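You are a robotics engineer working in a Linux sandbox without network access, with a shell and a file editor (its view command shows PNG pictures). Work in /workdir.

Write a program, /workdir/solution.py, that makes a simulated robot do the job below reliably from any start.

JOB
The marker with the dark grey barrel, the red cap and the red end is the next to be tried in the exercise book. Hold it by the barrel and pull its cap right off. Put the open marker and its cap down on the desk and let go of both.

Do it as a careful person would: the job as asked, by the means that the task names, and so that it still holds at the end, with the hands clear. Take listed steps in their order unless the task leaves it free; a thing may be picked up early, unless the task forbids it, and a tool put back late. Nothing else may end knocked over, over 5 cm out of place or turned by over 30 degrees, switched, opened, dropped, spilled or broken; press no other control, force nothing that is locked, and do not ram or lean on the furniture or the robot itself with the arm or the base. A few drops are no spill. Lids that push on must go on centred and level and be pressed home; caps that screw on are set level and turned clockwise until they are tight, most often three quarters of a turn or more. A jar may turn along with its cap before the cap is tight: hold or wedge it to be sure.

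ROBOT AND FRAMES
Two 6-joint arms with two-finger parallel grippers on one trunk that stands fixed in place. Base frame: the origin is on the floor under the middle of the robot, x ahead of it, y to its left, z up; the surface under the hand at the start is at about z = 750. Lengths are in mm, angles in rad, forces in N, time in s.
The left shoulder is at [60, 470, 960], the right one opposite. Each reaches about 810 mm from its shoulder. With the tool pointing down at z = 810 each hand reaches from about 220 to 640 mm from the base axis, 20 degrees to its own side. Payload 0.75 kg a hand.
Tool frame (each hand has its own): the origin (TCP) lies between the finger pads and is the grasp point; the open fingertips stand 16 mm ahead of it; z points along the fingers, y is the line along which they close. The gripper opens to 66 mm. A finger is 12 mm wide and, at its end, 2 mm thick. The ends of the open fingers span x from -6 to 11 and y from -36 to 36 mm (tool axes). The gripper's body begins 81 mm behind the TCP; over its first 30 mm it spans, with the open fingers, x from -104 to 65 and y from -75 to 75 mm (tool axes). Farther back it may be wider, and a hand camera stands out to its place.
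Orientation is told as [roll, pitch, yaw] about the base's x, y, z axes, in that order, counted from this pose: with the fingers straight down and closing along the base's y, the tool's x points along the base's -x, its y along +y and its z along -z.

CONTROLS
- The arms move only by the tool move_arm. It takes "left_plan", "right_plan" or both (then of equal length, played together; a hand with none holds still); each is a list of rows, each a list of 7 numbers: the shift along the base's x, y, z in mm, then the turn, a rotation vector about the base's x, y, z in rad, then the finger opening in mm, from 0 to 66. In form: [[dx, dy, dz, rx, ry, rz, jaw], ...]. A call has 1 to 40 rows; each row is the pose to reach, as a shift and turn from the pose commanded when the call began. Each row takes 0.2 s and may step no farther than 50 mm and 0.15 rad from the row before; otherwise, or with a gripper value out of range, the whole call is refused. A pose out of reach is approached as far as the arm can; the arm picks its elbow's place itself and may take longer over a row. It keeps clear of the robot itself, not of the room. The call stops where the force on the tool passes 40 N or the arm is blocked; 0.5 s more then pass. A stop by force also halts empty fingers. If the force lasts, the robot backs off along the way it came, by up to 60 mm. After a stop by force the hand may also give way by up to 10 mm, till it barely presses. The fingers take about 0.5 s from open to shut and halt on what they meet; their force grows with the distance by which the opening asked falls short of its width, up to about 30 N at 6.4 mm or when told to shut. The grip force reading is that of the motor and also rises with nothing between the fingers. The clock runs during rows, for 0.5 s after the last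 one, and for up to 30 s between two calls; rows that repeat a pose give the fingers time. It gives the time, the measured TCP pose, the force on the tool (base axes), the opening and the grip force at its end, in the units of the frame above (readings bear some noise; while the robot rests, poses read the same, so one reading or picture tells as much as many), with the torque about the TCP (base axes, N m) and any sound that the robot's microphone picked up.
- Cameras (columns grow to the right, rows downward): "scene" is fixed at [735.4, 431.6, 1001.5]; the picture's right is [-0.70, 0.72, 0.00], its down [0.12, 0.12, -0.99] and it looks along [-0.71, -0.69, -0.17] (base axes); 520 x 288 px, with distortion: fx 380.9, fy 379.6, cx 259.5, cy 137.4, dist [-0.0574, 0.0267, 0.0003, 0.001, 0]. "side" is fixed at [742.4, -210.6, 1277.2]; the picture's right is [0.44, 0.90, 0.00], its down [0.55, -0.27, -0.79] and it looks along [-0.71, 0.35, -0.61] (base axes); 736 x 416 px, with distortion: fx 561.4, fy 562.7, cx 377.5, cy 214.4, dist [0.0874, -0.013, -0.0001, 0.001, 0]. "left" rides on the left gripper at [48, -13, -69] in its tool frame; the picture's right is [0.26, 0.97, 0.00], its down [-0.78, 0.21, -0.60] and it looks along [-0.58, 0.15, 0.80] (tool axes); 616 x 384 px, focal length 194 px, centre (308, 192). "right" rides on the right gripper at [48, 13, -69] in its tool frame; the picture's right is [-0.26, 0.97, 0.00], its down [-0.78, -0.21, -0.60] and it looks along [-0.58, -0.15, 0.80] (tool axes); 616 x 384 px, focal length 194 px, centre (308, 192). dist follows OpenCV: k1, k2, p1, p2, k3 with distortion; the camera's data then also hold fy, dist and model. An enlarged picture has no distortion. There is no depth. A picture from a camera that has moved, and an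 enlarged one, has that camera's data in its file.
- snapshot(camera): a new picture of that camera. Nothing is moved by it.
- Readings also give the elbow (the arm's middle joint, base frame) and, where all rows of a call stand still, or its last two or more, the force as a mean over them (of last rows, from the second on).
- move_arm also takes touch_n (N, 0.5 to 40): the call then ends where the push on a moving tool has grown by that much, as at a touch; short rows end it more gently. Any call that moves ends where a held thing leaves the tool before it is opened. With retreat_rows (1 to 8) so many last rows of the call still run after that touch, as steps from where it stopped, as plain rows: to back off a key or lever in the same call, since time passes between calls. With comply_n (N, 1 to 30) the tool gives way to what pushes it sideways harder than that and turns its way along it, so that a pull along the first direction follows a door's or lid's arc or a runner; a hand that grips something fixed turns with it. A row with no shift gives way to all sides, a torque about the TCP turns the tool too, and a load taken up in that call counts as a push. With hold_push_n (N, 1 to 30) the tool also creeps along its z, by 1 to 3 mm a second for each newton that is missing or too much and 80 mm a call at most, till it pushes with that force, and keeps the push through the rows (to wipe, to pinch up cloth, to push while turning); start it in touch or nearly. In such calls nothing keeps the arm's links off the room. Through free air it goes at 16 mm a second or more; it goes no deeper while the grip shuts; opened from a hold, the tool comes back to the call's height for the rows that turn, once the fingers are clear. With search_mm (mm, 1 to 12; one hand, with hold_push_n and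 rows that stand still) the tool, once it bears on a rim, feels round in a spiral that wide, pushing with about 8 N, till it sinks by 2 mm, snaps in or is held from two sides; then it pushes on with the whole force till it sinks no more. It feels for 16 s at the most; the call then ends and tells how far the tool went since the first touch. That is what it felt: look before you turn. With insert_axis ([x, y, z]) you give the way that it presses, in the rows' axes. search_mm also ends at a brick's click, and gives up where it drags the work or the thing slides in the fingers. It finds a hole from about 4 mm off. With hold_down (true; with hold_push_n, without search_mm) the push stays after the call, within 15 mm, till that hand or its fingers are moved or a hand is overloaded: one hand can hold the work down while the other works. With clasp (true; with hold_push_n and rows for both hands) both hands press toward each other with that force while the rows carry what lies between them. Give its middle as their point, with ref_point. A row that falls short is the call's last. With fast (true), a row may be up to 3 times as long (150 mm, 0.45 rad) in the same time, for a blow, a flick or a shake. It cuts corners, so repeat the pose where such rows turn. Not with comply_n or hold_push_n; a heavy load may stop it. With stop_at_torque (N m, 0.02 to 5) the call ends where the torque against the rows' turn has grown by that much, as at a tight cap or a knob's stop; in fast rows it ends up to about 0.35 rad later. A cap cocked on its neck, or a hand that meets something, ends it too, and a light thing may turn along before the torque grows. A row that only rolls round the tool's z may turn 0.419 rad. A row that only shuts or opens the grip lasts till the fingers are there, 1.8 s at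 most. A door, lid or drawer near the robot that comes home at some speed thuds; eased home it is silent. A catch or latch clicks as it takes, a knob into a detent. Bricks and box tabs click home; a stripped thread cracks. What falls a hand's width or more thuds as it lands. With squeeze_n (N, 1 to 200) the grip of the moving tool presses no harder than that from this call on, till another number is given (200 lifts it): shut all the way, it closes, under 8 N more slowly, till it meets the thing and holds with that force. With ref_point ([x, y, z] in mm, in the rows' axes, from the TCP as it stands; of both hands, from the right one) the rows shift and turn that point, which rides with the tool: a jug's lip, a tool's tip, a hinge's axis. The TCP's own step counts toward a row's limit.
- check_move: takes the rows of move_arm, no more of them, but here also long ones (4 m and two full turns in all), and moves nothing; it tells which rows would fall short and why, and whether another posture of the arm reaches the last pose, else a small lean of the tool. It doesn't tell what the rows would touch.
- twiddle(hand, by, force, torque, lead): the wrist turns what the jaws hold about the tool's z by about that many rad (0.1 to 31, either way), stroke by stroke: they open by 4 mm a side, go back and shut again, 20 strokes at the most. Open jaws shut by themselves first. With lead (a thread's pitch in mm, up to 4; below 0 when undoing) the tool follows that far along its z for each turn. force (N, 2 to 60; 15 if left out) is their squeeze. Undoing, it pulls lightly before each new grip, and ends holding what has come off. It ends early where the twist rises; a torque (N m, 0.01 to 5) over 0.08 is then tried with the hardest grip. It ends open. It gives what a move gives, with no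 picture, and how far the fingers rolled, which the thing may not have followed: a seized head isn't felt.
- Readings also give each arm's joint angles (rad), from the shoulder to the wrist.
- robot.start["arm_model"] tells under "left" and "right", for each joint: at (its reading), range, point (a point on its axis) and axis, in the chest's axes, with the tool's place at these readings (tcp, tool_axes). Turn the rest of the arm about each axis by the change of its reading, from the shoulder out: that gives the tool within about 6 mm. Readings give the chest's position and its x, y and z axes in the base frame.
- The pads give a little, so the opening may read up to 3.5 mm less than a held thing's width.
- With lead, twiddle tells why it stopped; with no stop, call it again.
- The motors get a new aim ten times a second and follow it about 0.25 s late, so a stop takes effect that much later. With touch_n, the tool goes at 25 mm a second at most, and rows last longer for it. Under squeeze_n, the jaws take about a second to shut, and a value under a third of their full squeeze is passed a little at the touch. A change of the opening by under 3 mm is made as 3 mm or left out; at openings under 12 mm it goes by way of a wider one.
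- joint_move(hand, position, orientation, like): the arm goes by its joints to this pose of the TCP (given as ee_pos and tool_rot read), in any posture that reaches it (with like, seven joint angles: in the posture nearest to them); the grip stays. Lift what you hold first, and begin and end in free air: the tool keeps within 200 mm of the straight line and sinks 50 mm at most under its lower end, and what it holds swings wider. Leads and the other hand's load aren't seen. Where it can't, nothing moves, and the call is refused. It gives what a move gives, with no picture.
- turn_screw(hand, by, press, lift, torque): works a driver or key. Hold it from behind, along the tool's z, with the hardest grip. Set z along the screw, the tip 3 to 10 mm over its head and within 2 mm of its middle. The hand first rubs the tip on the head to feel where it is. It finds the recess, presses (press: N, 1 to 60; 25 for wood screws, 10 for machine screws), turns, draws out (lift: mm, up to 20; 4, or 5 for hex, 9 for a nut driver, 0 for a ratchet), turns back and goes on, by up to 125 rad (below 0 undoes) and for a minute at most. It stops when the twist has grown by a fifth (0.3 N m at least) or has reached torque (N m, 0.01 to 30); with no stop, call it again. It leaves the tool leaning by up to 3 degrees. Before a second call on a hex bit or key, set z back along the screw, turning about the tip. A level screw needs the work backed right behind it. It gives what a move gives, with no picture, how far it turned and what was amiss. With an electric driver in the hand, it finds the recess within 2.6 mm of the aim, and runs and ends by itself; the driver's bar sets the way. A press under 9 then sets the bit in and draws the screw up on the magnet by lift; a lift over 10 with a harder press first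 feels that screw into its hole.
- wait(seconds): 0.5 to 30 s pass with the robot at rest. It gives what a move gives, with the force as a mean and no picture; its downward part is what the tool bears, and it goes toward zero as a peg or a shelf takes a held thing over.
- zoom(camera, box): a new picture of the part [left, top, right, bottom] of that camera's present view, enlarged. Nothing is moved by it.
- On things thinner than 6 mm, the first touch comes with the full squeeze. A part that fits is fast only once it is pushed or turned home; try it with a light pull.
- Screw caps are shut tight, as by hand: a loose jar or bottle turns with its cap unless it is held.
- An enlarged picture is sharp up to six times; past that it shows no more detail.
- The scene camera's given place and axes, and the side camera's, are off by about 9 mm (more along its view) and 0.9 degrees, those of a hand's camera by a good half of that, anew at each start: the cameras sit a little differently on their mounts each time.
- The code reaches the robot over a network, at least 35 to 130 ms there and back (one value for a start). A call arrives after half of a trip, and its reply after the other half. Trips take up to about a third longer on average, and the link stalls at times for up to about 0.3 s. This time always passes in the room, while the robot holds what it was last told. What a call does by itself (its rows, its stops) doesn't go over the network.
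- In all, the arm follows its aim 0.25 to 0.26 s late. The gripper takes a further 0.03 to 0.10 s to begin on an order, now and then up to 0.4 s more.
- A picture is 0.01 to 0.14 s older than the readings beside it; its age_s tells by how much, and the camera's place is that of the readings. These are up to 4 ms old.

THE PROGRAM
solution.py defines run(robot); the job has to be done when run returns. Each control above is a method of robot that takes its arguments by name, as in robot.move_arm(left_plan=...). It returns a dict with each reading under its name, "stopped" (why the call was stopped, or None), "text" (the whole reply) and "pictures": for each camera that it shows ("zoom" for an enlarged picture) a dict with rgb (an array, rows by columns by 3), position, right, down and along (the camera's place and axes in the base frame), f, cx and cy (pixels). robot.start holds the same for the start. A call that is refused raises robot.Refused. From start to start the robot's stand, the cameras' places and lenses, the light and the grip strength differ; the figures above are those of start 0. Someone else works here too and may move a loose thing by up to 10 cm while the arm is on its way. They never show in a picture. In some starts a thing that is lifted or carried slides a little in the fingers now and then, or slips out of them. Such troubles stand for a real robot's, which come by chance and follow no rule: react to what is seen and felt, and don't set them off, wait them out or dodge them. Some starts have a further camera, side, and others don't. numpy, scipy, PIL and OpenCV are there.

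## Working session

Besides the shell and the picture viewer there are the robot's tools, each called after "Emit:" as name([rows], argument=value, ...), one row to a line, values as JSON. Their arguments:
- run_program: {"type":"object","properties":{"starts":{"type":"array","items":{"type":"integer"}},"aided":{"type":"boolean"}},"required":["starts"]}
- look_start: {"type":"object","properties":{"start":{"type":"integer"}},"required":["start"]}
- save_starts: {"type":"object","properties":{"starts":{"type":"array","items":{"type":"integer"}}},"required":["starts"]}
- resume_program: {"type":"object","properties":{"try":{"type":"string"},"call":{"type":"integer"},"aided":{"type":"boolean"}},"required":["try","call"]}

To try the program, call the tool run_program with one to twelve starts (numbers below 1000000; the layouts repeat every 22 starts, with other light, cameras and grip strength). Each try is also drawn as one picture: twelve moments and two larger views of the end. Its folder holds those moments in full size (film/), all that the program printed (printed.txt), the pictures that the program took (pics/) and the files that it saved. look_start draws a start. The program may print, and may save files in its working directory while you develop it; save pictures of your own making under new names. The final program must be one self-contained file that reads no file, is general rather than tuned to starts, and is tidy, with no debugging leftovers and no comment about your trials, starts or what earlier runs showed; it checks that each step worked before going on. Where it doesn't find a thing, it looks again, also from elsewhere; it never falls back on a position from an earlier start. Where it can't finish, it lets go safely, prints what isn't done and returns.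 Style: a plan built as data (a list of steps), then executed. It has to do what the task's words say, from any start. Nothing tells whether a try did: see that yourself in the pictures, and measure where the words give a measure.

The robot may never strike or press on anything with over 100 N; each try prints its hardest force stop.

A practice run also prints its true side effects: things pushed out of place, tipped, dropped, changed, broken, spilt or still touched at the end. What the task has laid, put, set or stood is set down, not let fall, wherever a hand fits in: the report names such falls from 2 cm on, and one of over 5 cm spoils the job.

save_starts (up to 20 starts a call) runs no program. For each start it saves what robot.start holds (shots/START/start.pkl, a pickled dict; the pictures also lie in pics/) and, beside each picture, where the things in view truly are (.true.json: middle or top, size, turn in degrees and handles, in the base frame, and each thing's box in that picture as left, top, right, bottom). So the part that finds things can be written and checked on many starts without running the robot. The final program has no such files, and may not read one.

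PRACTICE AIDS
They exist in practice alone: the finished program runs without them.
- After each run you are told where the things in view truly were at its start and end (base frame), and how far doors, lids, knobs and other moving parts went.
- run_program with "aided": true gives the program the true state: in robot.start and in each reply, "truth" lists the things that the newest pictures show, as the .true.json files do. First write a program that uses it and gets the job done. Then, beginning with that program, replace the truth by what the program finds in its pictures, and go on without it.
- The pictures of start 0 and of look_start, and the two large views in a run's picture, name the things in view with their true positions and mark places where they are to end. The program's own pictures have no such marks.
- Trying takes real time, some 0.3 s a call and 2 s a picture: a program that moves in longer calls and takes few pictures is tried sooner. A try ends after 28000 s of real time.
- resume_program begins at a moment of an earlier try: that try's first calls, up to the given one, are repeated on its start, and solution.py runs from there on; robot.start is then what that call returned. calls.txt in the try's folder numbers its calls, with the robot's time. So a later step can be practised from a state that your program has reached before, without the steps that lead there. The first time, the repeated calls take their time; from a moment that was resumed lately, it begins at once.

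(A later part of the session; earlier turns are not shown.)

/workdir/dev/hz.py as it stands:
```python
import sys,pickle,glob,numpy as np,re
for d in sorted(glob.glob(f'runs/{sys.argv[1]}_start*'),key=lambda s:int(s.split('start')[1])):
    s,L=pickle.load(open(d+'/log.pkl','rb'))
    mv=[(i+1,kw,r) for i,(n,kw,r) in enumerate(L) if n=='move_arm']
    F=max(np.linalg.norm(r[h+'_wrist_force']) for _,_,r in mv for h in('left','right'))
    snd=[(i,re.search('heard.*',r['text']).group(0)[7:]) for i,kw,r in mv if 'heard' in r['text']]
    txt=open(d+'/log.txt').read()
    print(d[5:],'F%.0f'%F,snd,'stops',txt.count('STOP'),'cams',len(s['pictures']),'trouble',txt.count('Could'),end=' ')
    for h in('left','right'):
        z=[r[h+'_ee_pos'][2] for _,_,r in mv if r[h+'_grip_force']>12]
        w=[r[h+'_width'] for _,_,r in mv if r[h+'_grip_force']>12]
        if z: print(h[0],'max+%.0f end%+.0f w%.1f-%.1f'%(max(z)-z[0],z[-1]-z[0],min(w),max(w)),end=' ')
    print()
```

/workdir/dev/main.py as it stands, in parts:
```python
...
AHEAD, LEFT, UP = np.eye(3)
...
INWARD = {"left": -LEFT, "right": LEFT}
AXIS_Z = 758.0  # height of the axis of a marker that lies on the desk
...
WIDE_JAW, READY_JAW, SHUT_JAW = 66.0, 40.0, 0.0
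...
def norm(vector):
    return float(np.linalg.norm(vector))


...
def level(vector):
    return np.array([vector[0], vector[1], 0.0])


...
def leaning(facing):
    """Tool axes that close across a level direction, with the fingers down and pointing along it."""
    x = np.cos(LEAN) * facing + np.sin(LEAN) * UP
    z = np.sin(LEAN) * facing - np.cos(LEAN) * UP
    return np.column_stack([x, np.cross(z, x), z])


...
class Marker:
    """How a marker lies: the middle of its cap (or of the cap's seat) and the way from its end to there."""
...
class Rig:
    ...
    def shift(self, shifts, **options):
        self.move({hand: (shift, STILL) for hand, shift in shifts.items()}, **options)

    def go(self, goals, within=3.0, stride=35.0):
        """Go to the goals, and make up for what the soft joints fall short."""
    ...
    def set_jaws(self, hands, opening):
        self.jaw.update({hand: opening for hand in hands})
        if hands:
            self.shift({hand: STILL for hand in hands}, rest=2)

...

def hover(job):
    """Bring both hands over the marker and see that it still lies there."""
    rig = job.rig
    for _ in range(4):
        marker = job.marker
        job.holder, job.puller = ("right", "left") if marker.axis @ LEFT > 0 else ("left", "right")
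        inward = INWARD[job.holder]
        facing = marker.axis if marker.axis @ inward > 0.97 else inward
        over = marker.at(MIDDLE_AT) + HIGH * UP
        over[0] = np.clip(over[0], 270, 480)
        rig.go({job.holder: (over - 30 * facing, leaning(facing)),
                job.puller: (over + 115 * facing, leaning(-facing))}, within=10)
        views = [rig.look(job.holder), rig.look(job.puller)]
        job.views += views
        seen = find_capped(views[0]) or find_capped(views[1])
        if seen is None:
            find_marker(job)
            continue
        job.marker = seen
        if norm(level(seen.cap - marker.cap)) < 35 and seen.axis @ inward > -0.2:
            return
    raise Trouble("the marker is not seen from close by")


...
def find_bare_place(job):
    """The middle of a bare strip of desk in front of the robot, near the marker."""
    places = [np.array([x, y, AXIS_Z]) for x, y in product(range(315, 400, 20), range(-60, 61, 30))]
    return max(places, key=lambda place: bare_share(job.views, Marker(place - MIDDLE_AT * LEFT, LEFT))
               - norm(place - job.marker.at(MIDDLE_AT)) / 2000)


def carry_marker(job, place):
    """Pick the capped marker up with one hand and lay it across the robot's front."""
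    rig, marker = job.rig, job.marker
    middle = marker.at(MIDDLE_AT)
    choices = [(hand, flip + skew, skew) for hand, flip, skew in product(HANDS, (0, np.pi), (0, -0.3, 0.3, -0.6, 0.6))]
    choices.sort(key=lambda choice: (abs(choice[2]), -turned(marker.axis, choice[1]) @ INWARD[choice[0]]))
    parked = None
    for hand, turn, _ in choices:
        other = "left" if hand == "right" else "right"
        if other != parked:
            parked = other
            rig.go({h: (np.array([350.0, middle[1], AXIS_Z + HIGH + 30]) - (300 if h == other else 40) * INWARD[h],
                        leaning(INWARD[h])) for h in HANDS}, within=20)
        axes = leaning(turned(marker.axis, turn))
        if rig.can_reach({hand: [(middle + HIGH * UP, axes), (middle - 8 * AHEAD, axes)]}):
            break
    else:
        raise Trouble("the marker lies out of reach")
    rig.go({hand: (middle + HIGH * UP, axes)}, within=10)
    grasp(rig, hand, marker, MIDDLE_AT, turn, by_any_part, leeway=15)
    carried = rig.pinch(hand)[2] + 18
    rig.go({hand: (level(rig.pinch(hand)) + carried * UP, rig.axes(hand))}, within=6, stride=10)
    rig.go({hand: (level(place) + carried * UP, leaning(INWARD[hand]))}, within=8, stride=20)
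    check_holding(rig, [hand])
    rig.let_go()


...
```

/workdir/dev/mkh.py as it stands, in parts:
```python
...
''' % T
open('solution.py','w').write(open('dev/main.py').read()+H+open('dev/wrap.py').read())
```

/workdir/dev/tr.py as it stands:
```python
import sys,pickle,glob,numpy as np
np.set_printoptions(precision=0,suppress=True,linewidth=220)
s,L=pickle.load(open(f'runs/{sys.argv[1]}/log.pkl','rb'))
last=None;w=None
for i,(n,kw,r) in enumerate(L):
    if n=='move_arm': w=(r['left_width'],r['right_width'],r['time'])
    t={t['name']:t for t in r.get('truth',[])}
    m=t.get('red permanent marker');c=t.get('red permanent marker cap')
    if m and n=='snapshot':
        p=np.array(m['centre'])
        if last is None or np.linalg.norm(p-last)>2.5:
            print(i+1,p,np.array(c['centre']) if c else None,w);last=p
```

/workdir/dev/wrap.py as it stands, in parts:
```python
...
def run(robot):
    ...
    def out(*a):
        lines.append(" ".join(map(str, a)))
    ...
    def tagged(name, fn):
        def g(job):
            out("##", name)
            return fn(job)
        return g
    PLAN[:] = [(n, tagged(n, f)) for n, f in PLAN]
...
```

```bash
cd /workdir && python - <<'E'
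p='dev/main.py'
s=open(p).read()
s=s.replace('''def hover(job):''','''def easy_facing(hand, marker):
    """The way for a hand to face: along the marker if that lies across the robot's front, else straight inward."""
    agreement = marker.axis @ INWARD[hand]
    return np.sign(agreement) * marker.axis if abs(agreement) > 0.97 else INWARD[hand]


def hover(job):''')
s=s.replace('''        inward = INWARD[job.holder]
        facing = marker.axis if marker.axis @ inward > 0.97 else inward
''','''        facing = easy_facing(job.holder, marker)
''')
s=s.replace("and seen.axis @ inward > -0.2:","and seen.axis @ INWARD[job.holder] > -0.2:")
s=s.replace("rig.go({hand: (level(place) + carried * UP, leaning(INWARD[hand]))}, within=8, stride=20)","rig.go({hand: (level(place) + carried * UP, leaning(easy_facing(hand, marker)))}, within=8, stride=20)")
open(p,'w').write(s)
w=open('dev/wrap.py').read()
w=w.replace('''            out("##", name)
''','''            out("##", name)
            if "_hook" in globals(): _hook(name, job)
''')
open('dev/wrap.py','w').write(w)
E
cat > dev/mkf.py <<'E'
# usage: mkf.py start:fault ...   -> solution.py with injected faults
import sys,pickle
T={}
for a in sys.argv[1:]:
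    n,v=a.split(':')
    s=pickle.load(open(f'shots/{n}/start.pkl','rb'))
    T[tuple(s['left_ee_pos'])]=v
H='''

SCEN = %r
ST = {}
def _before(spy):
    ST["f"] = SCEN[min(SCEN, key=lambda k: norm(np.array(k) - spy.start["left_ee_pos"]))]
    type(spy).start = dict(spy.start, pictures={k: v for k, v in spy.start["pictures"].items() if k != "side"})
    print("! fault", ST["f"])
    if ST["f"] == "blind":
        real = find_capped
        def blind(view, z=AXIS_Z):
            ST["n"] = ST.get("n", 0) + 1
            return None if ST["n"] <= 9 else real(view, z)
        globals()["find_capped"] = blind
def _hook(name, job):
    rig, f = job.rig, ST["f"]
    def drop(h):
        ST["f"] = None
        rig.set_jaws([h], 30.0)
        rig.shift({h: 12 * UP})
        rig.shift({h: 10 * UP})
        rig.set_jaws([h], SHUT_JAW)
    if f == "stale" and name == "grip the barrel":
        ST["f"] = None
        job.marker = Marker(job.marker.cap + np.array([50., 60, 0]), job.marker.axis)
    if f == "capslip" and name == "pull the cap off": drop(job.puller)
    if f == "barrelslip" and name == "pull the cap off": drop(job.holder)
    if f == "capfall" and name == "put both parts down": drop(job.puller)
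    if f == "barrelfall" and name == "put both parts down": drop(job.holder)
''' % T
open('solution.py','w').write(open('dev/main.py').read()+H+open('dev/wrap.py').read())
E
python dev/mkf.py 3:blind 4:stale 5:capslip 6:barrelslip 7:capfall 8:barrelfall && python -c "import solution"
```

```text
(no output)
```

Emit:
run_program(starts=[3,4,5,6,7,8], aided=true)

```text
start 3: the program ran to its end; ended at 73 s after 92 calls; force stops 0; side effects: none; picture: runs/014_start3/film.png
truly, at the start (base frame, mm): red permanent marker middle [388.0, 33.0, 758.0], turned -90.0 degrees; red permanent marker cap middle [395.0, 88.0, 759.0], turned -89.0 degrees; scale tare key middle [523.0, 335.0, 766.0], slid to -0.0 (shut 0.0, open 2.0); exercise book's left page middle [589.0, 99.0, 754.0], its own corners [[477.0, 154.0, 753.0], [494.0, 17.0, 752.0], [702.0, 44.0, 752.0], [685.0, 180.0, 756.0]], 100% lying open; exercise book cover middle [590.0, 97.0, 752.0], turned to 0.0 degrees (shut 180.0, open 0.0); desk scale middle [606.0, 380.0, 759.0], turned -98.0 degrees; scale power key middle [538.0, 446.0, 766.0], slid to -0.0 (shut 0.0, open 2.0); exercise book middle [607.0, -41.0, 752.0], turned -83.0 degrees; exercise book's right page middle [607.0, -40.0, 754.0], its own corners [[494.0, 15.0, 752.0], [511.0, -121.0, 754.0], [720.0, -95.0, 753.0], [702.0, 42.0, 752.0]], 100% lying open
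truly, at the end (base frame, mm): red permanent marker middle [383.0, 1.0, 757.0], turned 83.0 degrees; red permanent marker cap middle [384.0, 122.0, 758.0], turned 171.0 degrees; exercise book's left page middle [589.0, 99.0, 754.0], its own corners [[477.0, 154.0, 753.0], [494.0, 17.0, 752.0], [702.0, 44.0, 752.0], [685.0, 180.0, 756.0]], 100% lying open; exercise book cover middle [590.0, 97.0, 752.0], turned to 0.0 degrees (shut 180.0, open 0.0); exercise book's right page middle [607.0, -40.0, 754.0], its own corners [[494.0, 15.0, 752.0], [511.0, -121.0, 754.0], [720.0, -95.0, 753.0], [702.0, 42.0, 752.0]], 100% lying open; exercise book middle [607.0, -41.0, 752.0], turned -83.0 degrees; scale tare key middle [523.0, 335.0, 766.0], slid to -0.0 (shut 0.0, open 2.0); desk scale middle [606.0, 380.0, 759.0], turned -98.0 degrees; scale power key middle [538.0, 446.0, 766.0], slid to -0.0 (shut 0.0, open 2.0)
truly, parts that move: scale tare key slides from 0 (shut) to 2 (open) mm: -0 at the start, -0 to -0 on the way, -0 at the end; exercise book cover turns from 180 (shut) to 0 (open) degrees: 0 at the start, 0 to 0 on the way, 0 at the end; scale power key slides from 0 (shut) to 2 (open) mm: -0 at the start, -0 to -0 on the way, -0 at the end; controller back button slides from 0 (shut) to 2 (open) mm: -0 at the start, -0 to -0 on the way, -0 at the end; controller pairing button slides from 0 (shut) to 2 (open) mm: -0 at the start, -0 to -0 on the way, -0 at the end; thumb stick turns from 0 (shut) to 20 (open) degrees: 0 at the start, 0 to 0 on the way, 0 at the end; controller power button slides from 0 (shut) to 2 (open) mm: -0 at the start, -0 to -0 on the way, -0 at the end
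! fault blind
Done: the open marker and its cap lie on the desk.

start 4: the program ran to its end; ended at 58 s after 83 calls; force stops 0; side effects: none; picture: runs/014_start4/film.png
truly, at the start (base frame, mm): red permanent marker middle [338.0, -17.0, 758.0], turned -90.0 degrees; red permanent marker cap middle [345.0, 38.0, 759.0], turned -89.0 degrees; exercise book's left page middle [539.0, 49.0, 754.0], its own corners [[427.0, 104.0, 753.0], [444.0, -33.0, 752.0], [652.0, -6.0, 752.0], [635.0, 130.0, 756.0]], 100% lying open; exercise book cover middle [540.0, 47.0, 752.0], turned to 0.0 degrees (shut 180.0, open 0.0); scale tare key middle [473.0, 285.0, 766.0], slid to -0.0 (shut 0.0, open 2.0); exercise book middle [557.0, -91.0, 752.0], turned -83.0 degrees; exercise book's right page middle [557.0, -90.0, 754.0], its own corners [[444.0, -34.0, 752.0], [461.0, -171.0, 754.0], [670.0, -145.0, 753.0], [652.0, -8.0, 752.0]], 100% lying open; desk scale middle [556.0, 330.0, 759.0], turned -98.0 degrees; controller back button middle [678.0, -287.0, 786.0], slid to -0.0 (shut 0.0, open 2.0); scale power key middle [488.0, 396.0, 766.0], slid to -0.0 (shut 0.0, open 2.0); controller pairing button middle [690.0, -271.0, 786.0], slid to -0.0 (shut 0.0, open 2.0); game controller middle [662.0, -287.0, 768.0], turned -90.0 degrees; thumb stick middle [706.0, -274.0, 793.0], turned to 0.0 degrees (shut 0.0, open 20.0); black gel pen cap middle [723.0, 243.0, 756.0], turned -61.0 degrees; blue big-tank marker cap middle [738.0, -30.0, 760.0], turned -76.0 degrees; navy felt pen cap middle [753.0, -3.0, 755.0], turned -166.0 degrees
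truly, at the end (base frame, mm): red permanent marker middle [331.0, -50.0, 757.0], turned 83.0 degrees; red permanent marker cap middle [350.0, 71.0, 758.0], turned -50.0 degrees; exercise book's left page middle [539.0, 49.0, 754.0], its own corners [[427.0, 104.0, 753.0], [444.0, -33.0, 752.0], [652.0, -6.0, 752.0], [635.0, 130.0, 756.0]], 100% lying open; exercise book cover middle [540.0, 47.0, 752.0], turned to 0.0 degrees (shut 180.0, open 0.0); exercise book's right page middle [557.0, -90.0, 754.0], its own corners [[444.0, -34.0, 752.0], [461.0, -171.0, 754.0], [670.0, -145.0, 753.0], [652.0, -8.0, 752.0]], 100% lying open; exercise book middle [557.0, -91.0, 752.0], turned -83.0 degrees; scale tare key middle [473.0, 285.0, 766.0], slid to -0.0 (shut 0.0, open 2.0); desk scale middle [556.0, 330.0, 759.0], turned -98.0 degrees; scale power key middle [488.0, 396.0, 766.0], slid to -0.0 (shut 0.0, open 2.0); controller back button middle [678.0, -287.0, 786.0], slid to -0.0 (shut 0.0, open 2.0); controller pairing button middle [690.0, -271.0, 786.0], slid to -0.0 (shut 0.0, open 2.0); blue big-tank marker cap middle [738.0, -30.0, 760.0], turned -76.0 degrees; game controller middle [662.0, -287.0, 768.0], turned -90.0 degrees; black gel pen cap middle [723.0, 243.0, 756.0], turned -61.0 degrees; navy felt pen cap middle [753.0, -3.0, 755.0], turned -166.0 degrees; pink felt pen cap middle [761.0, 33.0, 755.0], turned 2.0 degrees
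truly, parts that move: exercise book cover turns from 180 (shut) to 0 (open) degrees: 0 at the start, 0 to 0 on the way, 0 at the end; scale tare key slides from 0 (shut) to 2 (open) mm: -0 at the start, -0 to -0 on the way, -0 at the end; controller back button slides from 0 (shut) to 2 (open) mm: -0 at the start, -0 to -0 on the way, -0 at the end; scale power key slides from 0 (shut) to 2 (open) mm: -0 at the start, -0 to -0 on the way, -0 at the end; controller pairing button slides from 0 (shut) to 2 (open) mm: -0 at the start, -0 to -0 on the way, -0 at the end; thumb stick turns from 0 (shut) to 20 (open) degrees: 0 at the start, 0 to 0 on the way, 0 at the end
! fault stale
Could not grip the barrel: the marker is no longer where it was.
Done: the open marker and its cap lie on the desk.

start 5: the program ran to its end; ended at 105 s after 136 calls; force stops 0; side effects: none; picture: runs/014_start5/film.png
truly, at the start (base frame, mm): red permanent marker middle [338.0, 33.0, 758.0], turned -90.0 degrees; scale tare key middle [473.0, 335.0, 766.0], slid to -0.0 (shut 0.0, open 2.0); desk scale middle [556.0, 380.0, 759.0], turned -98.0 degrees; scale power key middle [488.0, 446.0, 766.0], slid to -0.0 (shut 0.0, open 2.0); exercise book's left page middle [539.0, 99.0, 754.0], its own corners [[427.0, 154.0, 753.0], [444.0, 17.0, 752.0], [652.0, 44.0, 752.0], [635.0, 180.0, 756.0]], 100% lying open; exercise book cover middle [540.0, 97.0, 752.0], turned to 0.0 degrees (shut 180.0, open 0.0); red permanent marker cap middle [345.0, 88.0, 759.0], turned -89.0 degrees; black gel pen cap middle [723.0, 292.0, 756.0], turned -61.0 degrees; clear gel pen cap middle [733.0, 311.0, 756.0], turned 101.0 degrees; exercise book's right page middle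 [557.0, -40.0, 754.0], its own corners [[444.0, 15.0, 752.0], [461.0, -121.0, 754.0], [670.0, -95.0, 753.0], [652.0, 42.0, 752.0]], 100% lying open; exercise book middle [557.0, -41.0, 752.0], turned -83.0 degrees; clear gel pen middle [772.0, 345.0, 755.0], turned -157.0 degrees; clear gel pen middle [773.0, 363.0, 755.0], turned -161.0 degrees; black gel pen cap middle [783.0, 261.0, 756.0], turned 34.0 degrees; black gel pen middle [775.0, 379.0, 755.0], turned -161.0 degrees; worn flip chart marker middle [804.0, 278.0, 771.0], turned -82.0 degrees
truly, at the end (base frame, mm): red permanent marker middle [334.0, -2.0, 757.0], turned 85.0 degrees; red permanent marker cap middle [339.0, 121.0, 758.0], turned 175.0 degrees; exercise book's left page middle [539.0, 99.0, 754.0], its own corners [[427.0, 154.0, 753.0], [444.0, 17.0, 752.0], [652.0, 44.0, 752.0], [635.0, 180.0, 756.0]], 100% lying open; exercise book cover middle [540.0, 97.0, 752.0], turned to 0.0 degrees (shut 180.0, open 0.0); exercise book's right page middle [557.0, -40.0, 754.0], its own corners [[444.0, 15.0, 752.0], [461.0, -121.0, 754.0], [670.0, -95.0, 753.0], [652.0, 42.0, 752.0]], 100% lying open; exercise book middle [557.0, -41.0, 752.0], turned -83.0 degrees; scale tare key middle [473.0, 335.0, 766.0], slid to -0.0 (shut 0.0, open 2.0); desk scale middle [556.0, 380.0, 759.0], turned -98.0 degrees; scale power key middle [488.0, 446.0, 766.0], slid to -0.0 (shut 0.0, open 2.0); black gel pen cap middle [723.0, 292.0, 756.0], turned -61.0 degrees; clear gel pen cap middle [733.0, 311.0, 756.0], turned 101.0 degrees
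truly, parts that move: scale tare key slides from 0 (shut) to 2 (open) mm: -0 at the start, -0 to -0 on the way, -0 at the end; scale power key slides from 0 (shut) to 2 (open) mm: -0 at the start, -0 to -0 on the way, -0 at the end; exercise book cover turns from 180 (shut) to 0 (open) degrees: 0 at the start, 0 to 0 on the way, 0 at the end
! fault capslip
Could not pull the cap off: the left hand does not hold its part.
Done: the open marker and its cap lie on the desk.

start 6: the program ran to its end; ended at 109 s after 145 calls; force stops 0; side effects: none; picture: runs/014_start6/film.png
truly, at the start (base frame, mm): red permanent marker middle [388.0, 33.0, 758.0], turned -90.0 degrees; red permanent marker cap middle [395.0, 88.0, 759.0], turned -89.0 degrees; exercise book's right page middle [607.0, -40.0, 754.0], its own corners [[494.0, 15.0, 752.0], [511.0, -121.0, 754.0], [720.0, -95.0, 753.0], [702.0, 42.0, 752.0]], 100% lying open; exercise book middle [607.0, -41.0, 752.0], turned -83.0 degrees; exercise book's left page middle [589.0, 99.0, 754.0], its own corners [[477.0, 154.0, 753.0], [494.0, 17.0, 752.0], [702.0, 44.0, 752.0], [685.0, 180.0, 756.0]], 100% lying open; exercise book cover middle [590.0, 97.0, 752.0], turned to 0.0 degrees (shut 180.0, open 0.0); scale tare key middle [523.0, 335.0, 766.0], slid to -0.0 (shut 0.0, open 2.0); desk scale middle [606.0, 380.0, 759.0], turned -98.0 degrees
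truly, at the end (base frame, mm): red permanent marker middle [373.0, 8.0, 758.0], turned 171.0 degrees; red permanent marker cap middle [396.0, 130.0, 758.0], turned -86.0 degrees; exercise book's left page middle [589.0, 99.0, 754.0], its own corners [[477.0, 154.0, 753.0], [494.0, 17.0, 752.0], [702.0, 44.0, 752.0], [685.0, 180.0, 756.0]], 100% lying open; exercise book cover middle [590.0, 97.0, 752.0], turned to 0.0 degrees (shut 180.0, open 0.0); scale tare key middle [523.0, 335.0, 766.0], slid to -0.0 (shut 0.0, open 2.0); exercise book's right page middle [607.0, -40.0, 754.0], its own corners [[494.0, 15.0, 752.0], [511.0, -121.0, 754.0], [720.0, -95.0, 753.0], [702.0, 42.0, 752.0]], 100% lying open; exercise book middle [607.0, -41.0, 752.0], turned -83.0 degrees; desk scale middle [606.0, 380.0, 759.0], turned -98.0 degrees; controller back button middle [728.0, -237.0, 786.0], slid to -0.0 (shut 0.0, open 2.0); controller pairing button middle [740.0, -222.0, 786.0], slid to -0.0 (shut 0.0, open 2.0); game controller middle [712.0, -237.0, 768.0], turned -90.0 degrees; thumb stick middle [756.0, -224.0, 793.0], turned to 0.0 degrees (shut 0.0, open 20.0)
truly, parts that move: exercise book cover turns from 180 (shut) to 0 (open) degrees: 0 at the start, 0 to 0 on the way, 0 at the end; scale tare key slides from 0 (shut) to 2 (open) mm: -0 at the start, -0 to -0 on the way, -0 at the end; controller back button slides from 0 (shut) to 2 (open) mm: -0 at the start, -0 to -0 on the way, -0 at the end; controller pairing button slides from 0 (shut) to 2 (open) mm: -0 at the start, -0 to -0 on the way, -0 at the end; scale power key slides from 0 (shut) to 2 (open) mm: -0 at the start, -0 to -0 on the way, -0 at the end; thumb stick turns from 0 (shut) to 20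 (open) degrees: 0 at the start, 0 to 0 on the way, 0 at the end; controller trigger slides from 0 (shut) to 4 (open) mm: -0 at the start, -0 to -0 on the way, -0 at the end
! fault barrelslip
Could not pull the cap off: the right hand does not hold its part.
Done: the open marker and its cap lie on the desk.

start 7: the program ran to its end; ended at 71 s after 84 calls; force stops 0; side effects: none; picture: runs/014_start7/film.png
truly, at the start (base frame, mm): red permanent marker middle [338.0, -17.0, 758.0], turned -90.0 degrees; red permanent marker cap middle [345.0, 38.0, 759.0], turned -89.0 degrees; exercise book's right page middle [557.0, -90.0, 754.0], its own corners [[444.0, -35.0, 752.0], [461.0, -171.0, 754.0], [670.0, -145.0, 753.0], [652.0, -8.0, 752.0]], 100% lying open; exercise book middle [557.0, -91.0, 752.0], turned -83.0 degrees; exercise book's left page middle [539.0, 49.0, 754.0], its own corners [[427.0, 104.0, 753.0], [444.0, -33.0, 752.0], [652.0, -6.0, 752.0], [635.0, 130.0, 756.0]], 100% lying open; exercise book cover middle [540.0, 47.0, 752.0], turned to 0.0 degrees (shut 180.0, open 0.0); scale tare key middle [473.0, 285.0, 766.0], slid to -0.0 (shut 0.0, open 2.0); controller back button middle [678.0, -287.0, 786.0], slid to -0.0 (shut 0.0, open 2.0); controller pairing button middle [690.0, -272.0, 786.0], slid to -0.0 (shut 0.0, open 2.0); game controller middle [662.0, -287.0, 768.0], turned -90.0 degrees; thumb stick middle [706.0, -274.0, 793.0], turned to 0.0 degrees (shut 0.0, open 20.0); charging pad middle [450.0, -535.0, 754.0], turned -90.0 degrees; desk scale middle [556.0, 330.0, 759.0], turned -98.0 degrees; scale power key middle [488.0, 396.0, 766.0], slid to -0.0 (shut 0.0, open 2.0); blue big-tank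 marker middle [748.0, -82.0, 759.0], turned -76.0 degrees
truly, at the end (base frame, mm): red permanent marker middle [342.0, -49.0, 757.0], turned 83.0 degrees; red permanent marker cap middle [363.0, 55.0, 758.0], turned 172.0 degrees; exercise book's left page middle [539.0, 49.0, 754.0], its own corners [[427.0, 104.0, 753.0], [444.0, -33.0, 752.0], [652.0, -6.0, 752.0], [635.0, 130.0, 756.0]], 100% lying open; exercise book cover middle [540.0, 47.0, 752.0], turned to 0.0 degrees (shut 180.0, open 0.0); exercise book's right page middle [557.0, -90.0, 754.0], its own corners [[444.0, -35.0, 752.0], [461.0, -171.0, 754.0], [670.0, -145.0, 753.0], [652.0, -8.0, 752.0]], 100% lying open; exercise book middle [557.0, -91.0, 752.0], turned -83.0 degrees; scale tare key middle [473.0, 285.0, 766.0], slid to -0.0 (shut 0.0, open 2.0); desk scale middle [556.0, 330.0, 759.0], turned -98.0 degrees; scale power key middle [488.0, 396.0, 766.0], slid to -0.0 (shut 0.0, open 2.0); controller back button middle [678.0, -287.0, 786.0], slid to -0.0 (shut 0.0, open 2.0); controller pairing button middle [690.0, -272.0, 786.0], slid to -0.0 (shut 0.0, open 2.0); blue big-tank marker cap middle [738.0, -30.0, 760.0], turned -76.0 degrees; game controller middle [662.0, -287.0, 768.0], turned -90.0 degrees; black gel pen cap middle [723.0, 242.0, 756.0], turned -61.0 degrees; thumb stick middle [706.0, -274.0, 793.0], turned to 0.0 degrees (shut 0.0, open 20.0); blue big-tank marker middle [748.0, -82.0, 759.0], turned -76.0 degrees
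truly, parts that move: exercise book cover turns from 180 (shut) to 0 (open) degrees: 0 at the start, 0 to 0 on the way, 0 at the end; scale tare key slides from 0 (shut) to 2 (open) mm: -0 at the start, -0 to -0 on the way, -0 at the end; controller back button slides from 0 (shut) to 2 (open) mm: -0 at the start, -0 to -0 on the way, -0 at the end; controller pairing button slides from 0 (shut) to 2 (open) mm: -0 at the start, -0 to -0 on the way, -0 at the end; thumb stick turns from 0 (shut) to 20 (open) degrees: 0 at the start, 0 to 0 on the way, 0 at the end; scale power key slides from 0 (shut) to 2 (open) mm: -0 at the start, -0 to -0 on the way, -0 at the end
! fault capfall
Could not put both parts down: the left hand does not hold its part.
Done: the open marker and its cap lie on the desk.

start 8: the program ran to its end; ended at 64 s after 85 calls; force stops 0; side effects: none; picture: runs/014_start8/film.png
truly, at the start (base frame, mm): red permanent marker middle [338.0, 33.0, 758.0], turned -90.0 degrees; red permanent marker cap middle [345.0, 88.0, 759.0], turned -89.0 degrees; scale tare key middle [473.0, 335.0, 766.0], slid to -0.0 (shut 0.0, open 2.0); exercise book's right page middle [557.0, -40.0, 754.0], its own corners [[444.0, 15.0, 752.0], [461.0, -121.0, 754.0], [670.0, -95.0, 753.0], [652.0, 42.0, 752.0]], 100% lying open; exercise book middle [557.0, -41.0, 752.0], turned -83.0 degrees; exercise book's left page middle [539.0, 99.0, 754.0], its own corners [[427.0, 154.0, 753.0], [444.0, 17.0, 752.0], [652.0, 44.0, 752.0], [635.0, 180.0, 756.0]], 100% lying open; exercise book cover middle [540.0, 97.0, 752.0], turned to 0.0 degrees (shut 180.0, open 0.0); desk scale middle [556.0, 380.0, 759.0], turned -98.0 degrees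; scale power key middle [488.0, 446.0, 766.0], slid to -0.0 (shut 0.0, open 2.0); game controller middle [662.0, -237.0, 768.0], turned -90.0 degrees; black gel pen cap middle [723.0, 292.0, 756.0], turned -61.0 degrees; thumb stick middle [706.0, -224.0, 793.0], turned to 0.0 degrees (shut 0.0, open 20.0); clear gel pen cap middle [733.0, 311.0, 756.0], turned 101.0 degrees; charging pad middle [450.0, -485.0, 754.0], turned -90.0 degrees; blue big-tank marker cap middle [738.0, 20.0, 760.0], turned -76.0 degrees; blue big-tank marker middle [748.0, -32.0, 759.0], turned -76.0 degrees
truly, at the end (base frame, mm): red permanent marker middle [357.0, -3.0, 757.0], turned 68.0 degrees; red permanent marker cap middle [351.0, 123.0, 758.0], turned -84.0 degrees; exercise book's left page middle [539.0, 99.0, 754.0], its own corners [[427.0, 154.0, 753.0], [444.0, 17.0, 752.0], [652.0, 44.0, 752.0], [635.0, 180.0, 756.0]], 100% lying open; exercise book cover middle [540.0, 97.0, 752.0], turned to 0.0 degrees (shut 180.0, open 0.0); exercise book's right page middle [557.0, -40.0, 754.0], its own corners [[444.0, 15.0, 752.0], [461.0, -121.0, 754.0], [670.0, -95.0, 753.0], [652.0, 42.0, 752.0]], 100% lying open; exercise book middle [557.0, -41.0, 752.0], turned -83.0 degrees; scale tare key middle [473.0, 335.0, 766.0], slid to -0.0 (shut 0.0, open 2.0); desk scale middle [556.0, 380.0, 759.0], turned -98.0 degrees; scale power key middle [488.0, 446.0, 766.0], slid to -0.0 (shut 0.0, open 2.0); game controller middle [662.0, -237.0, 768.0], turned -90.0 degrees; blue big-tank marker cap middle [738.0, 20.0, 760.0], turned -76.0 degrees; thumb stick middle [706.0, -224.0, 793.0], turned to 0.0 degrees (shut 0.0, open 20.0); pink felt pen cap middle [761.0, 82.0, 755.0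], turned 2.0 degrees; blue big-tank marker middle [748.0, -32.0, 759.0], turned -76.0 degrees; blue refillable marker cap middle [766.0, 1.0, 770.0], turned -130.0 degrees
truly, parts that move: scale tare key slides from 0 (shut) to 2 (open) mm: -0 at the start, -0 to -0 on the way, -0 at the end; exercise book cover turns from 180 (shut) to 0 (open) degrees: 0 at the start, 0 to 0 on the way, 0 at the end; scale power key slides from 0 (shut) to 2 (open) mm: -0 at the start, -0 to -0 on the way, -0 at the end; thumb stick turns from 0 (shut) to 20 (open) degrees: 0 at the start, 0 to 0 on the way, 0 at the end
! fault barrelfall
Could not put both parts down: the right hand does not hold its part.
Done: the open marker and its cap lie on the desk.
```

```bash
cd /workdir && python dev/hz.py 014
```

```text
014_start3 F23 [(72, 'pop')] stops 0 cams 4 trouble 0 l max+22 end-0 w14.4-14.4 r max+20 end+0 w13.5-13.5 
014_start4 F21 [(62, 'pop')] stops 0 cams 4 trouble 1 l max+17 end-0 w14.6-14.6 r max+16 end-0 w13.4-13.6 
014_start5 F34 [(115, 'pop')] stops 0 cams 4 trouble 1 l max+28 end+0 w0.0-14.6 r max+15 end-1 w13.3-13.3 
014_start6 F31 [(123, 'pop')] stops 0 cams 4 trouble 1 l max+18 end+1 w14.3-14.4 r max+25 end+0 w0.0-13.5 
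014_start7 F23 [(60, 'pop')] stops 0 cams 4 trouble 1 l max+27 end+16 w0.0-14.7 r max+18 end-1 w13.4-13.4 
014_start8 F25 [(60, 'pop')] stops 0 cams 4 trouble 1 l max+14 end+1 w14.3-14.3 r max+22 end+15 w0.0-13.6 
```

```bash
cd /workdir && sed -i 's/range(315, 400, 20), range(-60, 61, 30)/range(290, 400, 15), range(-120, 121, 30)/' dev/main.py && python dev/mkh.py 12:275,60,83 13:345,130,100 7:256,0,83,1 10:262,0,83,1 && python -c "import solution"
```

```text
(no output)
```

Emit:
run_program(starts=[12,13,7,10], aided=true)

```text
start 12: the program ran to its end; ended at 128 s after 164 calls; force stops 0; side effects: none; picture: runs/015_start12/film.png
truly, at the start (base frame, mm): red permanent marker middle [338.0, -17.0, 758.0], turned -90.0 degrees; red permanent marker cap middle [345.0, 38.0, 759.0], turned -89.0 degrees; exercise book's right page middle [557.0, -90.0, 754.0], its own corners [[444.0, -35.0, 752.0], [461.0, -171.0, 754.0], [670.0, -145.0, 753.0], [652.0, -8.0, 752.0]], 100% lying open; exercise book middle [557.0, -91.0, 752.0], turned -83.0 degrees; exercise book's left page middle [539.0, 49.0, 754.0], its own corners [[427.0, 104.0, 753.0], [444.0, -33.0, 752.0], [652.0, -6.0, 752.0], [635.0, 130.0, 756.0]], 100% lying open; exercise book cover middle [540.0, 47.0, 752.0], turned to 0.0 degrees (shut 180.0, open 0.0); game controller middle [662.0, -287.0, 768.0], turned -90.0 degrees; desk scale middle [556.0, 330.0, 759.0], turned -98.0 degrees; charging pad middle [450.0, -535.0, 754.0], turned -90.0 degrees
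truly, at the end (base frame, mm): red permanent marker middle [283.0, 12.0, 758.0], turned 175.0 degrees; red permanent marker cap middle [280.0, 136.0, 758.0], turned 175.0 degrees; exercise book's left page middle [539.0, 49.0, 754.0], its own corners [[427.0, 104.0, 753.0], [444.0, -33.0, 752.0], [652.0, -6.0, 752.0], [635.0, 130.0, 756.0]], 100% lying open; exercise book cover middle [540.0, 47.0, 752.0], turned to 0.0 degrees (shut 180.0, open 0.0); exercise book's right page middle [557.0, -90.0, 754.0], its own corners [[444.0, -35.0, 752.0], [461.0, -171.0, 754.0], [670.0, -145.0, 753.0], [652.0, -8.0, 752.0]], 100% lying open; exercise book middle [557.0, -91.0, 752.0], turned -83.0 degrees; desk scale middle [556.0, 330.0, 759.0], turned -98.0 degrees
truly, parts that move: exercise book cover turns from 180 (shut) to 0 (open) degrees: 0 at the start, 0 to 0 on the way, 0 at the end; scale tare key slides from 0 (shut) to 2 (open) mm: -0 at the start, -0 to -0 on the way, -0 at the end; thumb stick turns from 0 (shut) to 20 (open) degrees: 0 at the start, 0 to 0 on the way, 0 at the end; scale power key slides from 0 (shut) to 2 (open) mm: -0 at the start, -0 to -0 on the way, -0 at the end
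! harness over 44 (275.0, 60.0, 83.0)
Done: the open marker and its cap lie on the desk.

start 13: the program ran to its end; ended at 25 s after 27 calls; force stops 1, the hardest at 40 N; side effects: red permanent marker was pushed out of place; red permanent marker is still touched; picture: runs/015_start13/film.png
truly, at the start (base frame, mm): red permanent marker middle [338.0, 33.0, 758.0], turned -90.0 degrees; red permanent marker cap middle [345.0, 88.0, 759.0], turned -89.0 degrees; scale tare key middle [473.0, 335.0, 766.0], slid to -0.0 (shut 0.0, open 2.0); exercise book's left page middle [539.0, 99.0, 754.0], its own corners [[427.0, 154.0, 753.0], [444.0, 17.0, 752.0], [652.0, 44.0, 752.0], [635.0, 180.0, 756.0]], 100% lying open; exercise book cover middle [540.0, 97.0, 752.0], turned to 0.0 degrees (shut 180.0, open 0.0); desk scale middle [556.0, 380.0, 759.0], turned -98.0 degrees; exercise book's right page middle [557.0, -40.0, 754.0], its own corners [[444.0, 15.0, 752.0], [461.0, -121.0, 754.0], [670.0, -95.0, 753.0], [652.0, 42.0, 752.0]], 100% lying open; exercise book middle [557.0, -41.0, 752.0], turned -83.0 degrees; scale power key middle [488.0, 446.0, 766.0], slid to -0.0 (shut 0.0, open 2.0); black gel pen cap middle [723.0, 292.0, 756.0], turned -61.0 degrees; clear gel pen cap middle [733.0, 311.0, 756.0], turned 101.0 degrees; game controller middle [662.0, -237.0, 768.0], turned -90.0 degrees
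truly, at the end (base frame, mm): red permanent marker middle [358.0, 127.0, 820.0], turned -86.0 degrees; red permanent marker cap middle [347.0, 181.0, 826.0], turned -86.0 degrees; exercise book's left page middle [539.0, 99.0, 754.0], its own corners [[427.0, 154.0, 753.0], [444.0, 17.0, 752.0], [652.0, 44.0, 752.0], [635.0, 180.0, 756.0]], 100% lying open; exercise book cover middle [540.0, 97.0, 752.0], turned to 0.0 degrees (shut 180.0, open 0.0); scale tare key middle [473.0, 335.0, 766.0], slid to -0.0 (shut 0.0, open 2.0); scale power key middle [488.0, 446.0, 766.0], slid to -0.0 (shut 0.0, open 2.0); exercise book middle [557.0, -41.0, 752.0], turned -83.0 degrees; exercise book's right page middle [557.0, -40.0, 754.0], its own corners [[444.0, 15.0, 752.0], [461.0, -121.0, 754.0], [670.0, -95.0, 753.0], [652.0, 42.0, 752.0]], 100% lying open; desk scale middle [556.0, 380.0, 759.0], turned -98.0 degrees; blue big-tank marker cap middle [738.0, 20.0, 760.0], turned -76.0 degrees; black gel pen cap middle [723.0, 292.0, 756.0], turned -61.0 degrees; navy felt pen cap middle [753.0, 47.0, 755.0], turned -166.0 degrees; pink felt pen cap middle [761.0, 82.0, 755.0], turned 2.0 degrees; wallet middle [675.0, 550.0, 759.0], turned -78.0 degrees; clear gel pen cap middle [733.0, 311.0, 756.0], turned 101.0 degrees; sky blue art marker cap middle [779.0, 80.0, 758.0], turned -105.0 degrees
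truly, parts that move: scale tare key slides from 0 (shut) to 2 (open) mm: -0 at the start, -0 to -0 on the way, -0 at the end; exercise book cover turns from 180 (shut) to 0 (open) degrees: 0 at the start, 0 to 0 on the way, 0 at the end; scale power key slides from 0 (shut) to 2 (open) mm: -0 at the start, -0 to -0 on the way, -0 at the end
e readings are from after the stop); the commanded pose is now the measured one

start 7: the program ran to its end; ended at 58 s after 55 calls; force stops 0; side effects: red permanent marker was pushed out of place; picture: runs/015_start7/film.png
truly, at the start (base frame, mm): red permanent marker middle [338.0, -17.0, 758.0], turned -90.0 degrees; red permanent marker cap middle [345.0, 38.0, 759.0], turned -89.0 degrees; exercise book's right page middle [557.0, -90.0, 754.0], its own corners [[444.0, -35.0, 752.0], [461.0, -171.0, 754.0], [670.0, -145.0, 753.0], [652.0, -8.0, 752.0]], 100% lying open; exercise book middle [557.0, -91.0, 752.0], turned -83.0 degrees; exercise book's left page middle [539.0, 49.0, 754.0], its own corners [[427.0, 104.0, 753.0], [444.0, -33.0, 752.0], [652.0, -6.0, 752.0], [635.0, 130.0, 756.0]], 100% lying open; exercise book cover middle [540.0, 47.0, 752.0], turned to 0.0 degrees (shut 180.0, open 0.0); scale tare key middle [473.0, 285.0, 766.0], slid to -0.0 (shut 0.0, open 2.0); controller back button middle [678.0, -287.0, 786.0], slid to -0.0 (shut 0.0, open 2.0); controller pairing button middle [690.0, -272.0, 786.0], slid to -0.0 (shut 0.0, open 2.0); game controller middle [662.0, -287.0, 768.0], turned -90.0 degrees; thumb stick middle [706.0, -274.0, 793.0], turned to 0.0 degrees (shut 0.0, open 20.0); charging pad middle [450.0, -535.0, 754.0], turned -90.0 degrees;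 desk scale middle [556.0, 330.0, 759.0], turned -98.0 degrees; scale power key middle [488.0, 396.0, 766.0], slid to -0.0 (shut 0.0, open 2.0); blue big-tank marker middle [748.0, -82.0, 759.0], turned -76.0 degrees
truly, at the end (base frame, mm): red permanent marker middle [269.0, -16.0, 758.0], turned -86.0 degrees; red permanent marker cap middle [271.0, 39.0, 759.0], turned -85.0 degrees; exercise book's left page middle [539.0, 49.0, 754.0], its own corners [[427.0, 104.0, 753.0], [444.0, -33.0, 752.0], [652.0, -6.0, 752.0], [635.0, 130.0, 756.0]], 100% lying open; exercise book cover middle [540.0, 47.0, 752.0], turned to 0.0 degrees (shut 180.0, open 0.0); exercise book middle [557.0, -91.0, 752.0], turned -83.0 degrees; exercise book's right page middle [557.0, -90.0, 754.0], its own corners [[444.0, -35.0, 752.0], [461.0, -171.0, 754.0], [670.0, -145.0, 753.0], [652.0, -8.0, 752.0]], 100% lying open; scale tare key middle [473.0, 285.0, 766.0], slid to -0.0 (shut 0.0, open 2.0); desk scale middle [556.0, 330.0, 759.0], turned -98.0 degrees; scale power key middle [488.0, 396.0, 766.0], slid to -0.0 (shut 0.0, open 2.0)
truly, parts that move: exercise book cover turns from 180 (shut) to 0 (open) degrees: 0 at the start, 0 to 0 on the way, 0 at the end; scale tare key slides from 0 (shut) to 2 (open) mm: -0 at the start, -0 to -0 on the way, -0 at the end; controller back button slides from 0 (shut) to 2 (open) mm: -0 at the start, -0 to -0 on the way, -0 at the end; controller pairing button slides from 0 (shut) to 2 (open) mm: -0 at the start, -0 to -0 on the way, -0 at the end; thumb stick turns from 0 (shut) to 20 (open) degrees: 0 at the start, 0 to 0 on the way, 0 at the end; scale power key slides from 0 (shut) to 2 (open) mm: -0 at the start, -0 to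 -0 on the way, -0 at the end
hand fell short of its goal")
<run_path>.Trouble: a hand fell short of its goal

start 10: the program ran to its end; ended at 42 s after 41 calls; force stops 0; side effects: red permanent marker was pushed out of place; picture: runs/015_start10/film.png
truly, at the start (base frame, mm): red permanent marker middle [338.0, -17.0, 758.0], turned -90.0 degrees; red permanent marker cap middle [345.0, 38.0, 759.0], turned -89.0 degrees; exercise book's right page middle [557.0, -90.0, 754.0], its own corners [[444.0, -35.0, 752.0], [461.0, -171.0, 754.0], [670.0, -145.0, 753.0], [652.0, -8.0, 752.0]], 100% lying open; exercise book middle [557.0, -91.0, 752.0], turned -83.0 degrees; exercise book's left page middle [539.0, 49.0, 754.0], its own corners [[427.0, 104.0, 753.0], [444.0, -33.0, 752.0], [652.0, -6.0, 752.0], [635.0, 130.0, 756.0]], 100% lying open; exercise book cover middle [540.0, 47.0, 752.0], turned to 0.0 degrees (shut 180.0, open 0.0); game controller middle [662.0, -287.0, 768.0], turned -90.0 degrees; thumb stick middle [706.0, -274.0, 793.0], turned to 0.0 degrees (shut 0.0, open 20.0); charging pad middle [450.0, -535.0, 754.0], turned -90.0 degrees; desk scale middle [556.0, 330.0, 759.0], turned -98.0 degrees; blue big-tank marker middle [748.0, -82.0, 759.0], turned -76.0 degrees; charging pad lead middle [550.0, -579.0, 752.0]; blue big-tank marker cap middle [738.0, -30.0, 760.0], turned -76.0 degrees; blue refillable marker middle [780.0, -99.0, 765.0], turned -130.0 degrees; navy felt pen middle [762.0, -59.0, 755.0], turned -169.0 degrees; blue refillable marker cap middle [766.0, -49.0, 770.0], turned -130.0 degrees
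truly, at the end (base frame, mm): red permanent marker middle [258.0, -13.0, 758.0], turned 178.0 degrees; red permanent marker cap middle [260.0, 43.0, 758.0], turned 178.0 degrees; exercise book's left page middle [539.0, 49.0, 754.0], its own corners [[427.0, 104.0, 753.0], [444.0, -33.0, 752.0], [652.0, -6.0, 752.0], [635.0, 130.0, 756.0]], 100% lying open; exercise book cover middle [540.0, 47.0, 752.0], turned to 0.0 degrees (shut 180.0, open 0.0); exercise book middle [557.0, -91.0, 752.0], turned -83.0 degrees; exercise book's right page middle [557.0, -90.0, 754.0], its own corners [[444.0, -35.0, 752.0], [461.0, -171.0, 754.0], [670.0, -145.0, 753.0], [652.0, -8.0, 752.0]], 100% lying open; scale tare key middle [473.0, 285.0, 766.0], slid to -0.0 (shut 0.0, open 2.0); desk scale middle [556.0, 330.0, 759.0], turned -98.0 degrees; scale power key middle [488.0, 396.0, 766.0], slid to -0.0 (shut 0.0, open 2.0)
truly, parts that move: exercise book cover turns from 180 (shut) to 0 (open) degrees: 0 at the start, 0 to 0 on the way, 0 at the end; thumb stick turns from 0 (shut) to 20 (open) degrees: 0 at the start, 0 to 0 on the way, 0 at the end; scale tare key slides from 0 (shut) to 2 (open) mm: -0 at the start, -0 to -0 on the way, -0 at the end; scale power key slides from 0 (shut) to 2 (open) mm: -0 at the start, -0 to -0 on the way, -0 at the end
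hand fell short of its goal")
<run_path>.Trouble: a hand fell short of its goal
```

```bash
cd /workdir && python dev/hz.py 015; for s in 12 13 7 10; do echo == $s; python dev/tr.py 015_start$s; done
```

```text
015_start7 F36 [] stops 0 cams 4 trouble 0 
015_start10 F38 [] stops 0 cams 4 trouble 0 
015_start12 F28 [(142, 'pop')] stops 0 cams 4 trouble 0 l max+33 end+0 w13.6-14.5 r max+43 end-1 w13.3-13.6 
015_start13 F32 [] stops 1 cams 4 trouble 0 r max+65 end+65 w13.5-13.6 
== 12
1 [338. -17. 758.] [345.  38. 759.] None
50 [266.  72. 758.] [272. 128. 759.] (66.1, 66.1, 43.6)
91 [291.  42. 758.] [295.  98. 759.] (39.4, 66.1, 76.1)
119 [286.  43. 758.] [291.  99. 759.] (39.4, 13.6, 92.9)
146 [307.   6. 758.] [315. 137. 768.] (14.5, 13.6, 114.0)
161 [283.  12. 758.] [280. 136. 758.] (40.6, 40.6, 127.4)
== 13
1 [338.  33. 758.] [345.  88. 759.] None
== 7
1 [338. -17. 758.] [345.  38. 759.] None
== 10
1 [338. -17. 758.] [345.  38. 759.] None
```

```bash
cd /workdir && grep -E "^[0-9]+ t" runs/015_start13/log.txt | tail -6 | cut -c1-330; echo;  grep -E "^[0-9]+ t" runs/015_start7/log.txt | tail -12 | cut -c1-170; grep "line" runs/015_start7/log.txt; echo;  grep -E "^[0-9]+ t" runs/015_start10/log.txt | tail -8 | cut -c1-170; python - <<'E'
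import pickle
for r in ('015_start7','015_start10'):
    s,L=pickle.load(open(f'runs/{r}/log.pkl','rb'))
    print(L[-1][2]['text'][:900])
E
```

```text
21 t18.0 |r d[ 0.8  2.2 -4. ] p[335.7  36.9 769.6] F[-10 -16  11] w39.6/0
22 t18.8 |r d[0. 0. 5.] p[336.   37.5 769.6] F[ -6 -10   5] w39.9/0
24 t20.5 |r d[0. 0. 0.] p[335.8  38.  769.7] F[-5 -9  4] w13.6/21
25 t21.8 |r d[ 0.  0. 22.] p[332.6  33.2 770.4] F[ 2  1 -7] w13.6/21
26 t23.0 |r d[ 3.2  4.8 21.3] p[335.   36.3 787.7] F[ 0  0 -8] w13.6/21
27 t25.1 |r d[10.7 89.8  4. ] p[355.5 133.7 834.5] F[-16 -27   2] w13.5/20 STOP stopped in row 5 (right hand): the force on the tool passed its limit at 40 N (the readings are from after the stop); the commanded pose is now the measured one

44 t45.0 |r d[-13.2   3.2   2.3] p[336.4  -4.4 766.4] F[24 26  0] w60.2/1
45 t46.2 |r d[-5.9 -0.7  2.3] p[329.6  -5.8 766.5] F[24 26 -2] w60.2/0
46 t47.5 |r d[-7.1  0.7  2.2] p[322.8  -6.1 766.6] F[22 24 -2] w59.8/0
47 t48.7 |r d[-8.3  1.   2.1] p[313.5  -5.5 766.3] F[20 23 -4] w59.8/0
48 t50.0 |r d[-7.   0.4  2.4] p[304.3  -4.8 766.6] F[19 24 -6] w60.2/0
49 t51.2 |r d[-5.8 -0.3  2.1] p[295.3  -4.7 766.6] F[19 24 -7] w60.2/0
50 t52.2 |r d[-4.8 -0.4  2.1] p[289.4  -4.8 766.8] F[17 25 -8] w60.2/0
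51 t53.5 |r d[-6.9 -0.3  1.9] p[282.9  -4.4 769.8] F[14 23 -9] w60.2/0
52 t54.8 |r d[-8.4 -0.7 -1.1] p[274.4  -5.4 769.3] F[16 23 -8] w60.2/0
53 t56.3 |r d[  0.    0.  108.4] p[273.1  -4.6 832. ] F[ -2  -2 -10] w60.2/0
54 t57.1 |r d[ 1.3 -0.8 45.7] p[273.2  -4.4 832.8] F[-1 -1 -9] w60.2/0
55 t58.0 |r d[ 1.2 -1.  44.9] p[273.3  -4.2 833.3] F[-1  0 -9] w60.2/0
  File "solution.py", line 790, in run
  File "solution.py", line 726, in _before
  File "solution.py", line 359, in rise
  File "solution.py", line 355, in go

34 t33.8 |r d[-7.8  0.2 -0.4] p[313.5 -15.2 771.5] F[18 23 -7] w60.1/0
35 t35.0 |r d[-8.6  0.3 -0.7] p[304.9 -15.3 770.4] F[15 22 -7] w60.1/0
36 t36.1 |r d[-8.   0.4  0.4] p[296.9 -15.1 771.7] F[16 22 -8] w60.1/0
37 t37.3 |r d[-8.   0.2 -0.9] p[290.2 -14.4 770.8] F[15 21 -7] w60.1/0
38 t38.6 |r d[-9.3 -0.5  0. ] p[280.  -14.5 771.4] F[ 8 12 -7] w60.1/0
39 t40.0 |r d[  0.    0.  106.3] p[279.4 -14.2 836.2] F[-1 -2 -8] w60.1/0
40 t40.8 |r d[ 0.6 -0.3 41.5] p[279.4 -14.1 836.6] F[ 0  0 -8] w60.1/0
41 t41.6 |r d[ 0.6 -0.4 41.1] p[279.6 -13.8 837. ] F[ 1  1 -8] w60.1/0
time: 58.0
left_ee_pos: [341.9, 85.2, 999.0]
left_tool_rot: [0.018, 0.016, -0.019]
left_wrist_force: [1.1, -1.4, -0.1]
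left_torque: [0.0, 0.02, 0.0]
left_width: 65.9
left_grip_force: 0.0
left_joint angles: [0.937, 0.442, 0.0, 1.152, 0.003, 1.573, 0.918]
left_elbow: [168.1, 322.9, 1205.9]
right_ee_pos: [273.3, -4.2, 833.3]
right_tool_rot: [-0.004, 0.391, 0.002]
right_wrist_force: [-0.7, -0.1, -8.7]
right_torque: [0.36, -0.16, -0.16]
right_width: 60.2
right_grip_force: 0.1
right_joint angles: [1.016, 0.85, 0.0, 1.044, 0.332, 1.471, 0.942]
right_elbow: [200.0, -245.0, 1113.0]
right hand out of reach, approached as far as the arm can: row 1 (row 1: the arm would meet the other arm; short by 15.0 mm and 0.0 rad)
right joints allow a turn about the tool's z of: [2.094, -3.84]
chest position: [-0.1, -0.1, 960.0]
chest axes: [[1.0, 0.0, 0.0], [0.0, 1.0, 0.0], [0.0, 0.0, 1.0]]
time: 41.6
left_ee_pos: [341.3, 88.6, 973.8]
left_tool_rot: [0.016, 0.007, -0.016]
left_wrist_force: [0.9, 0.9, 1.2]
left_torque: [0.0, 0.0, -0.02]
left_width: 66.0
left_grip_force: 0.1
left_joint angles: [0.937, 0.429, 0.0, 1.255, -0.002, 1.473, 0.92]
left_elbow: [166.1, 325.9, 1207.8]
right_ee_pos: [279.6, -13.8, 837.0]
right_tool_rot: [0.0, 0.391, 0.003]
right_wrist_force: [1.2, 0.9, -8.0]
right_torque: [0.33, -0.16, -0.09]
right_width: 60.1
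right_grip_force: 0.0
right_joint angles: [0.995, 0.824, 0.0, 1.082, 0.328, 1.464, 0.918]
right_elbow: [201.9, -251.0, 1119.9]
right hand out of reach, approached as far as the arm can: row 1 (row 1: the arm would meet the other arm; short by 14.0 mm and 0.0 rad)
right joints allow a turn about the tool's z of: [2.094, 0.0]
chest position: [0.1, -0.0, 960.1]
chest axes: [[1.0, 0.0, 0.0], [0.0, 1.0, 0.0], [0.0, 0.0, 1.0]]
```

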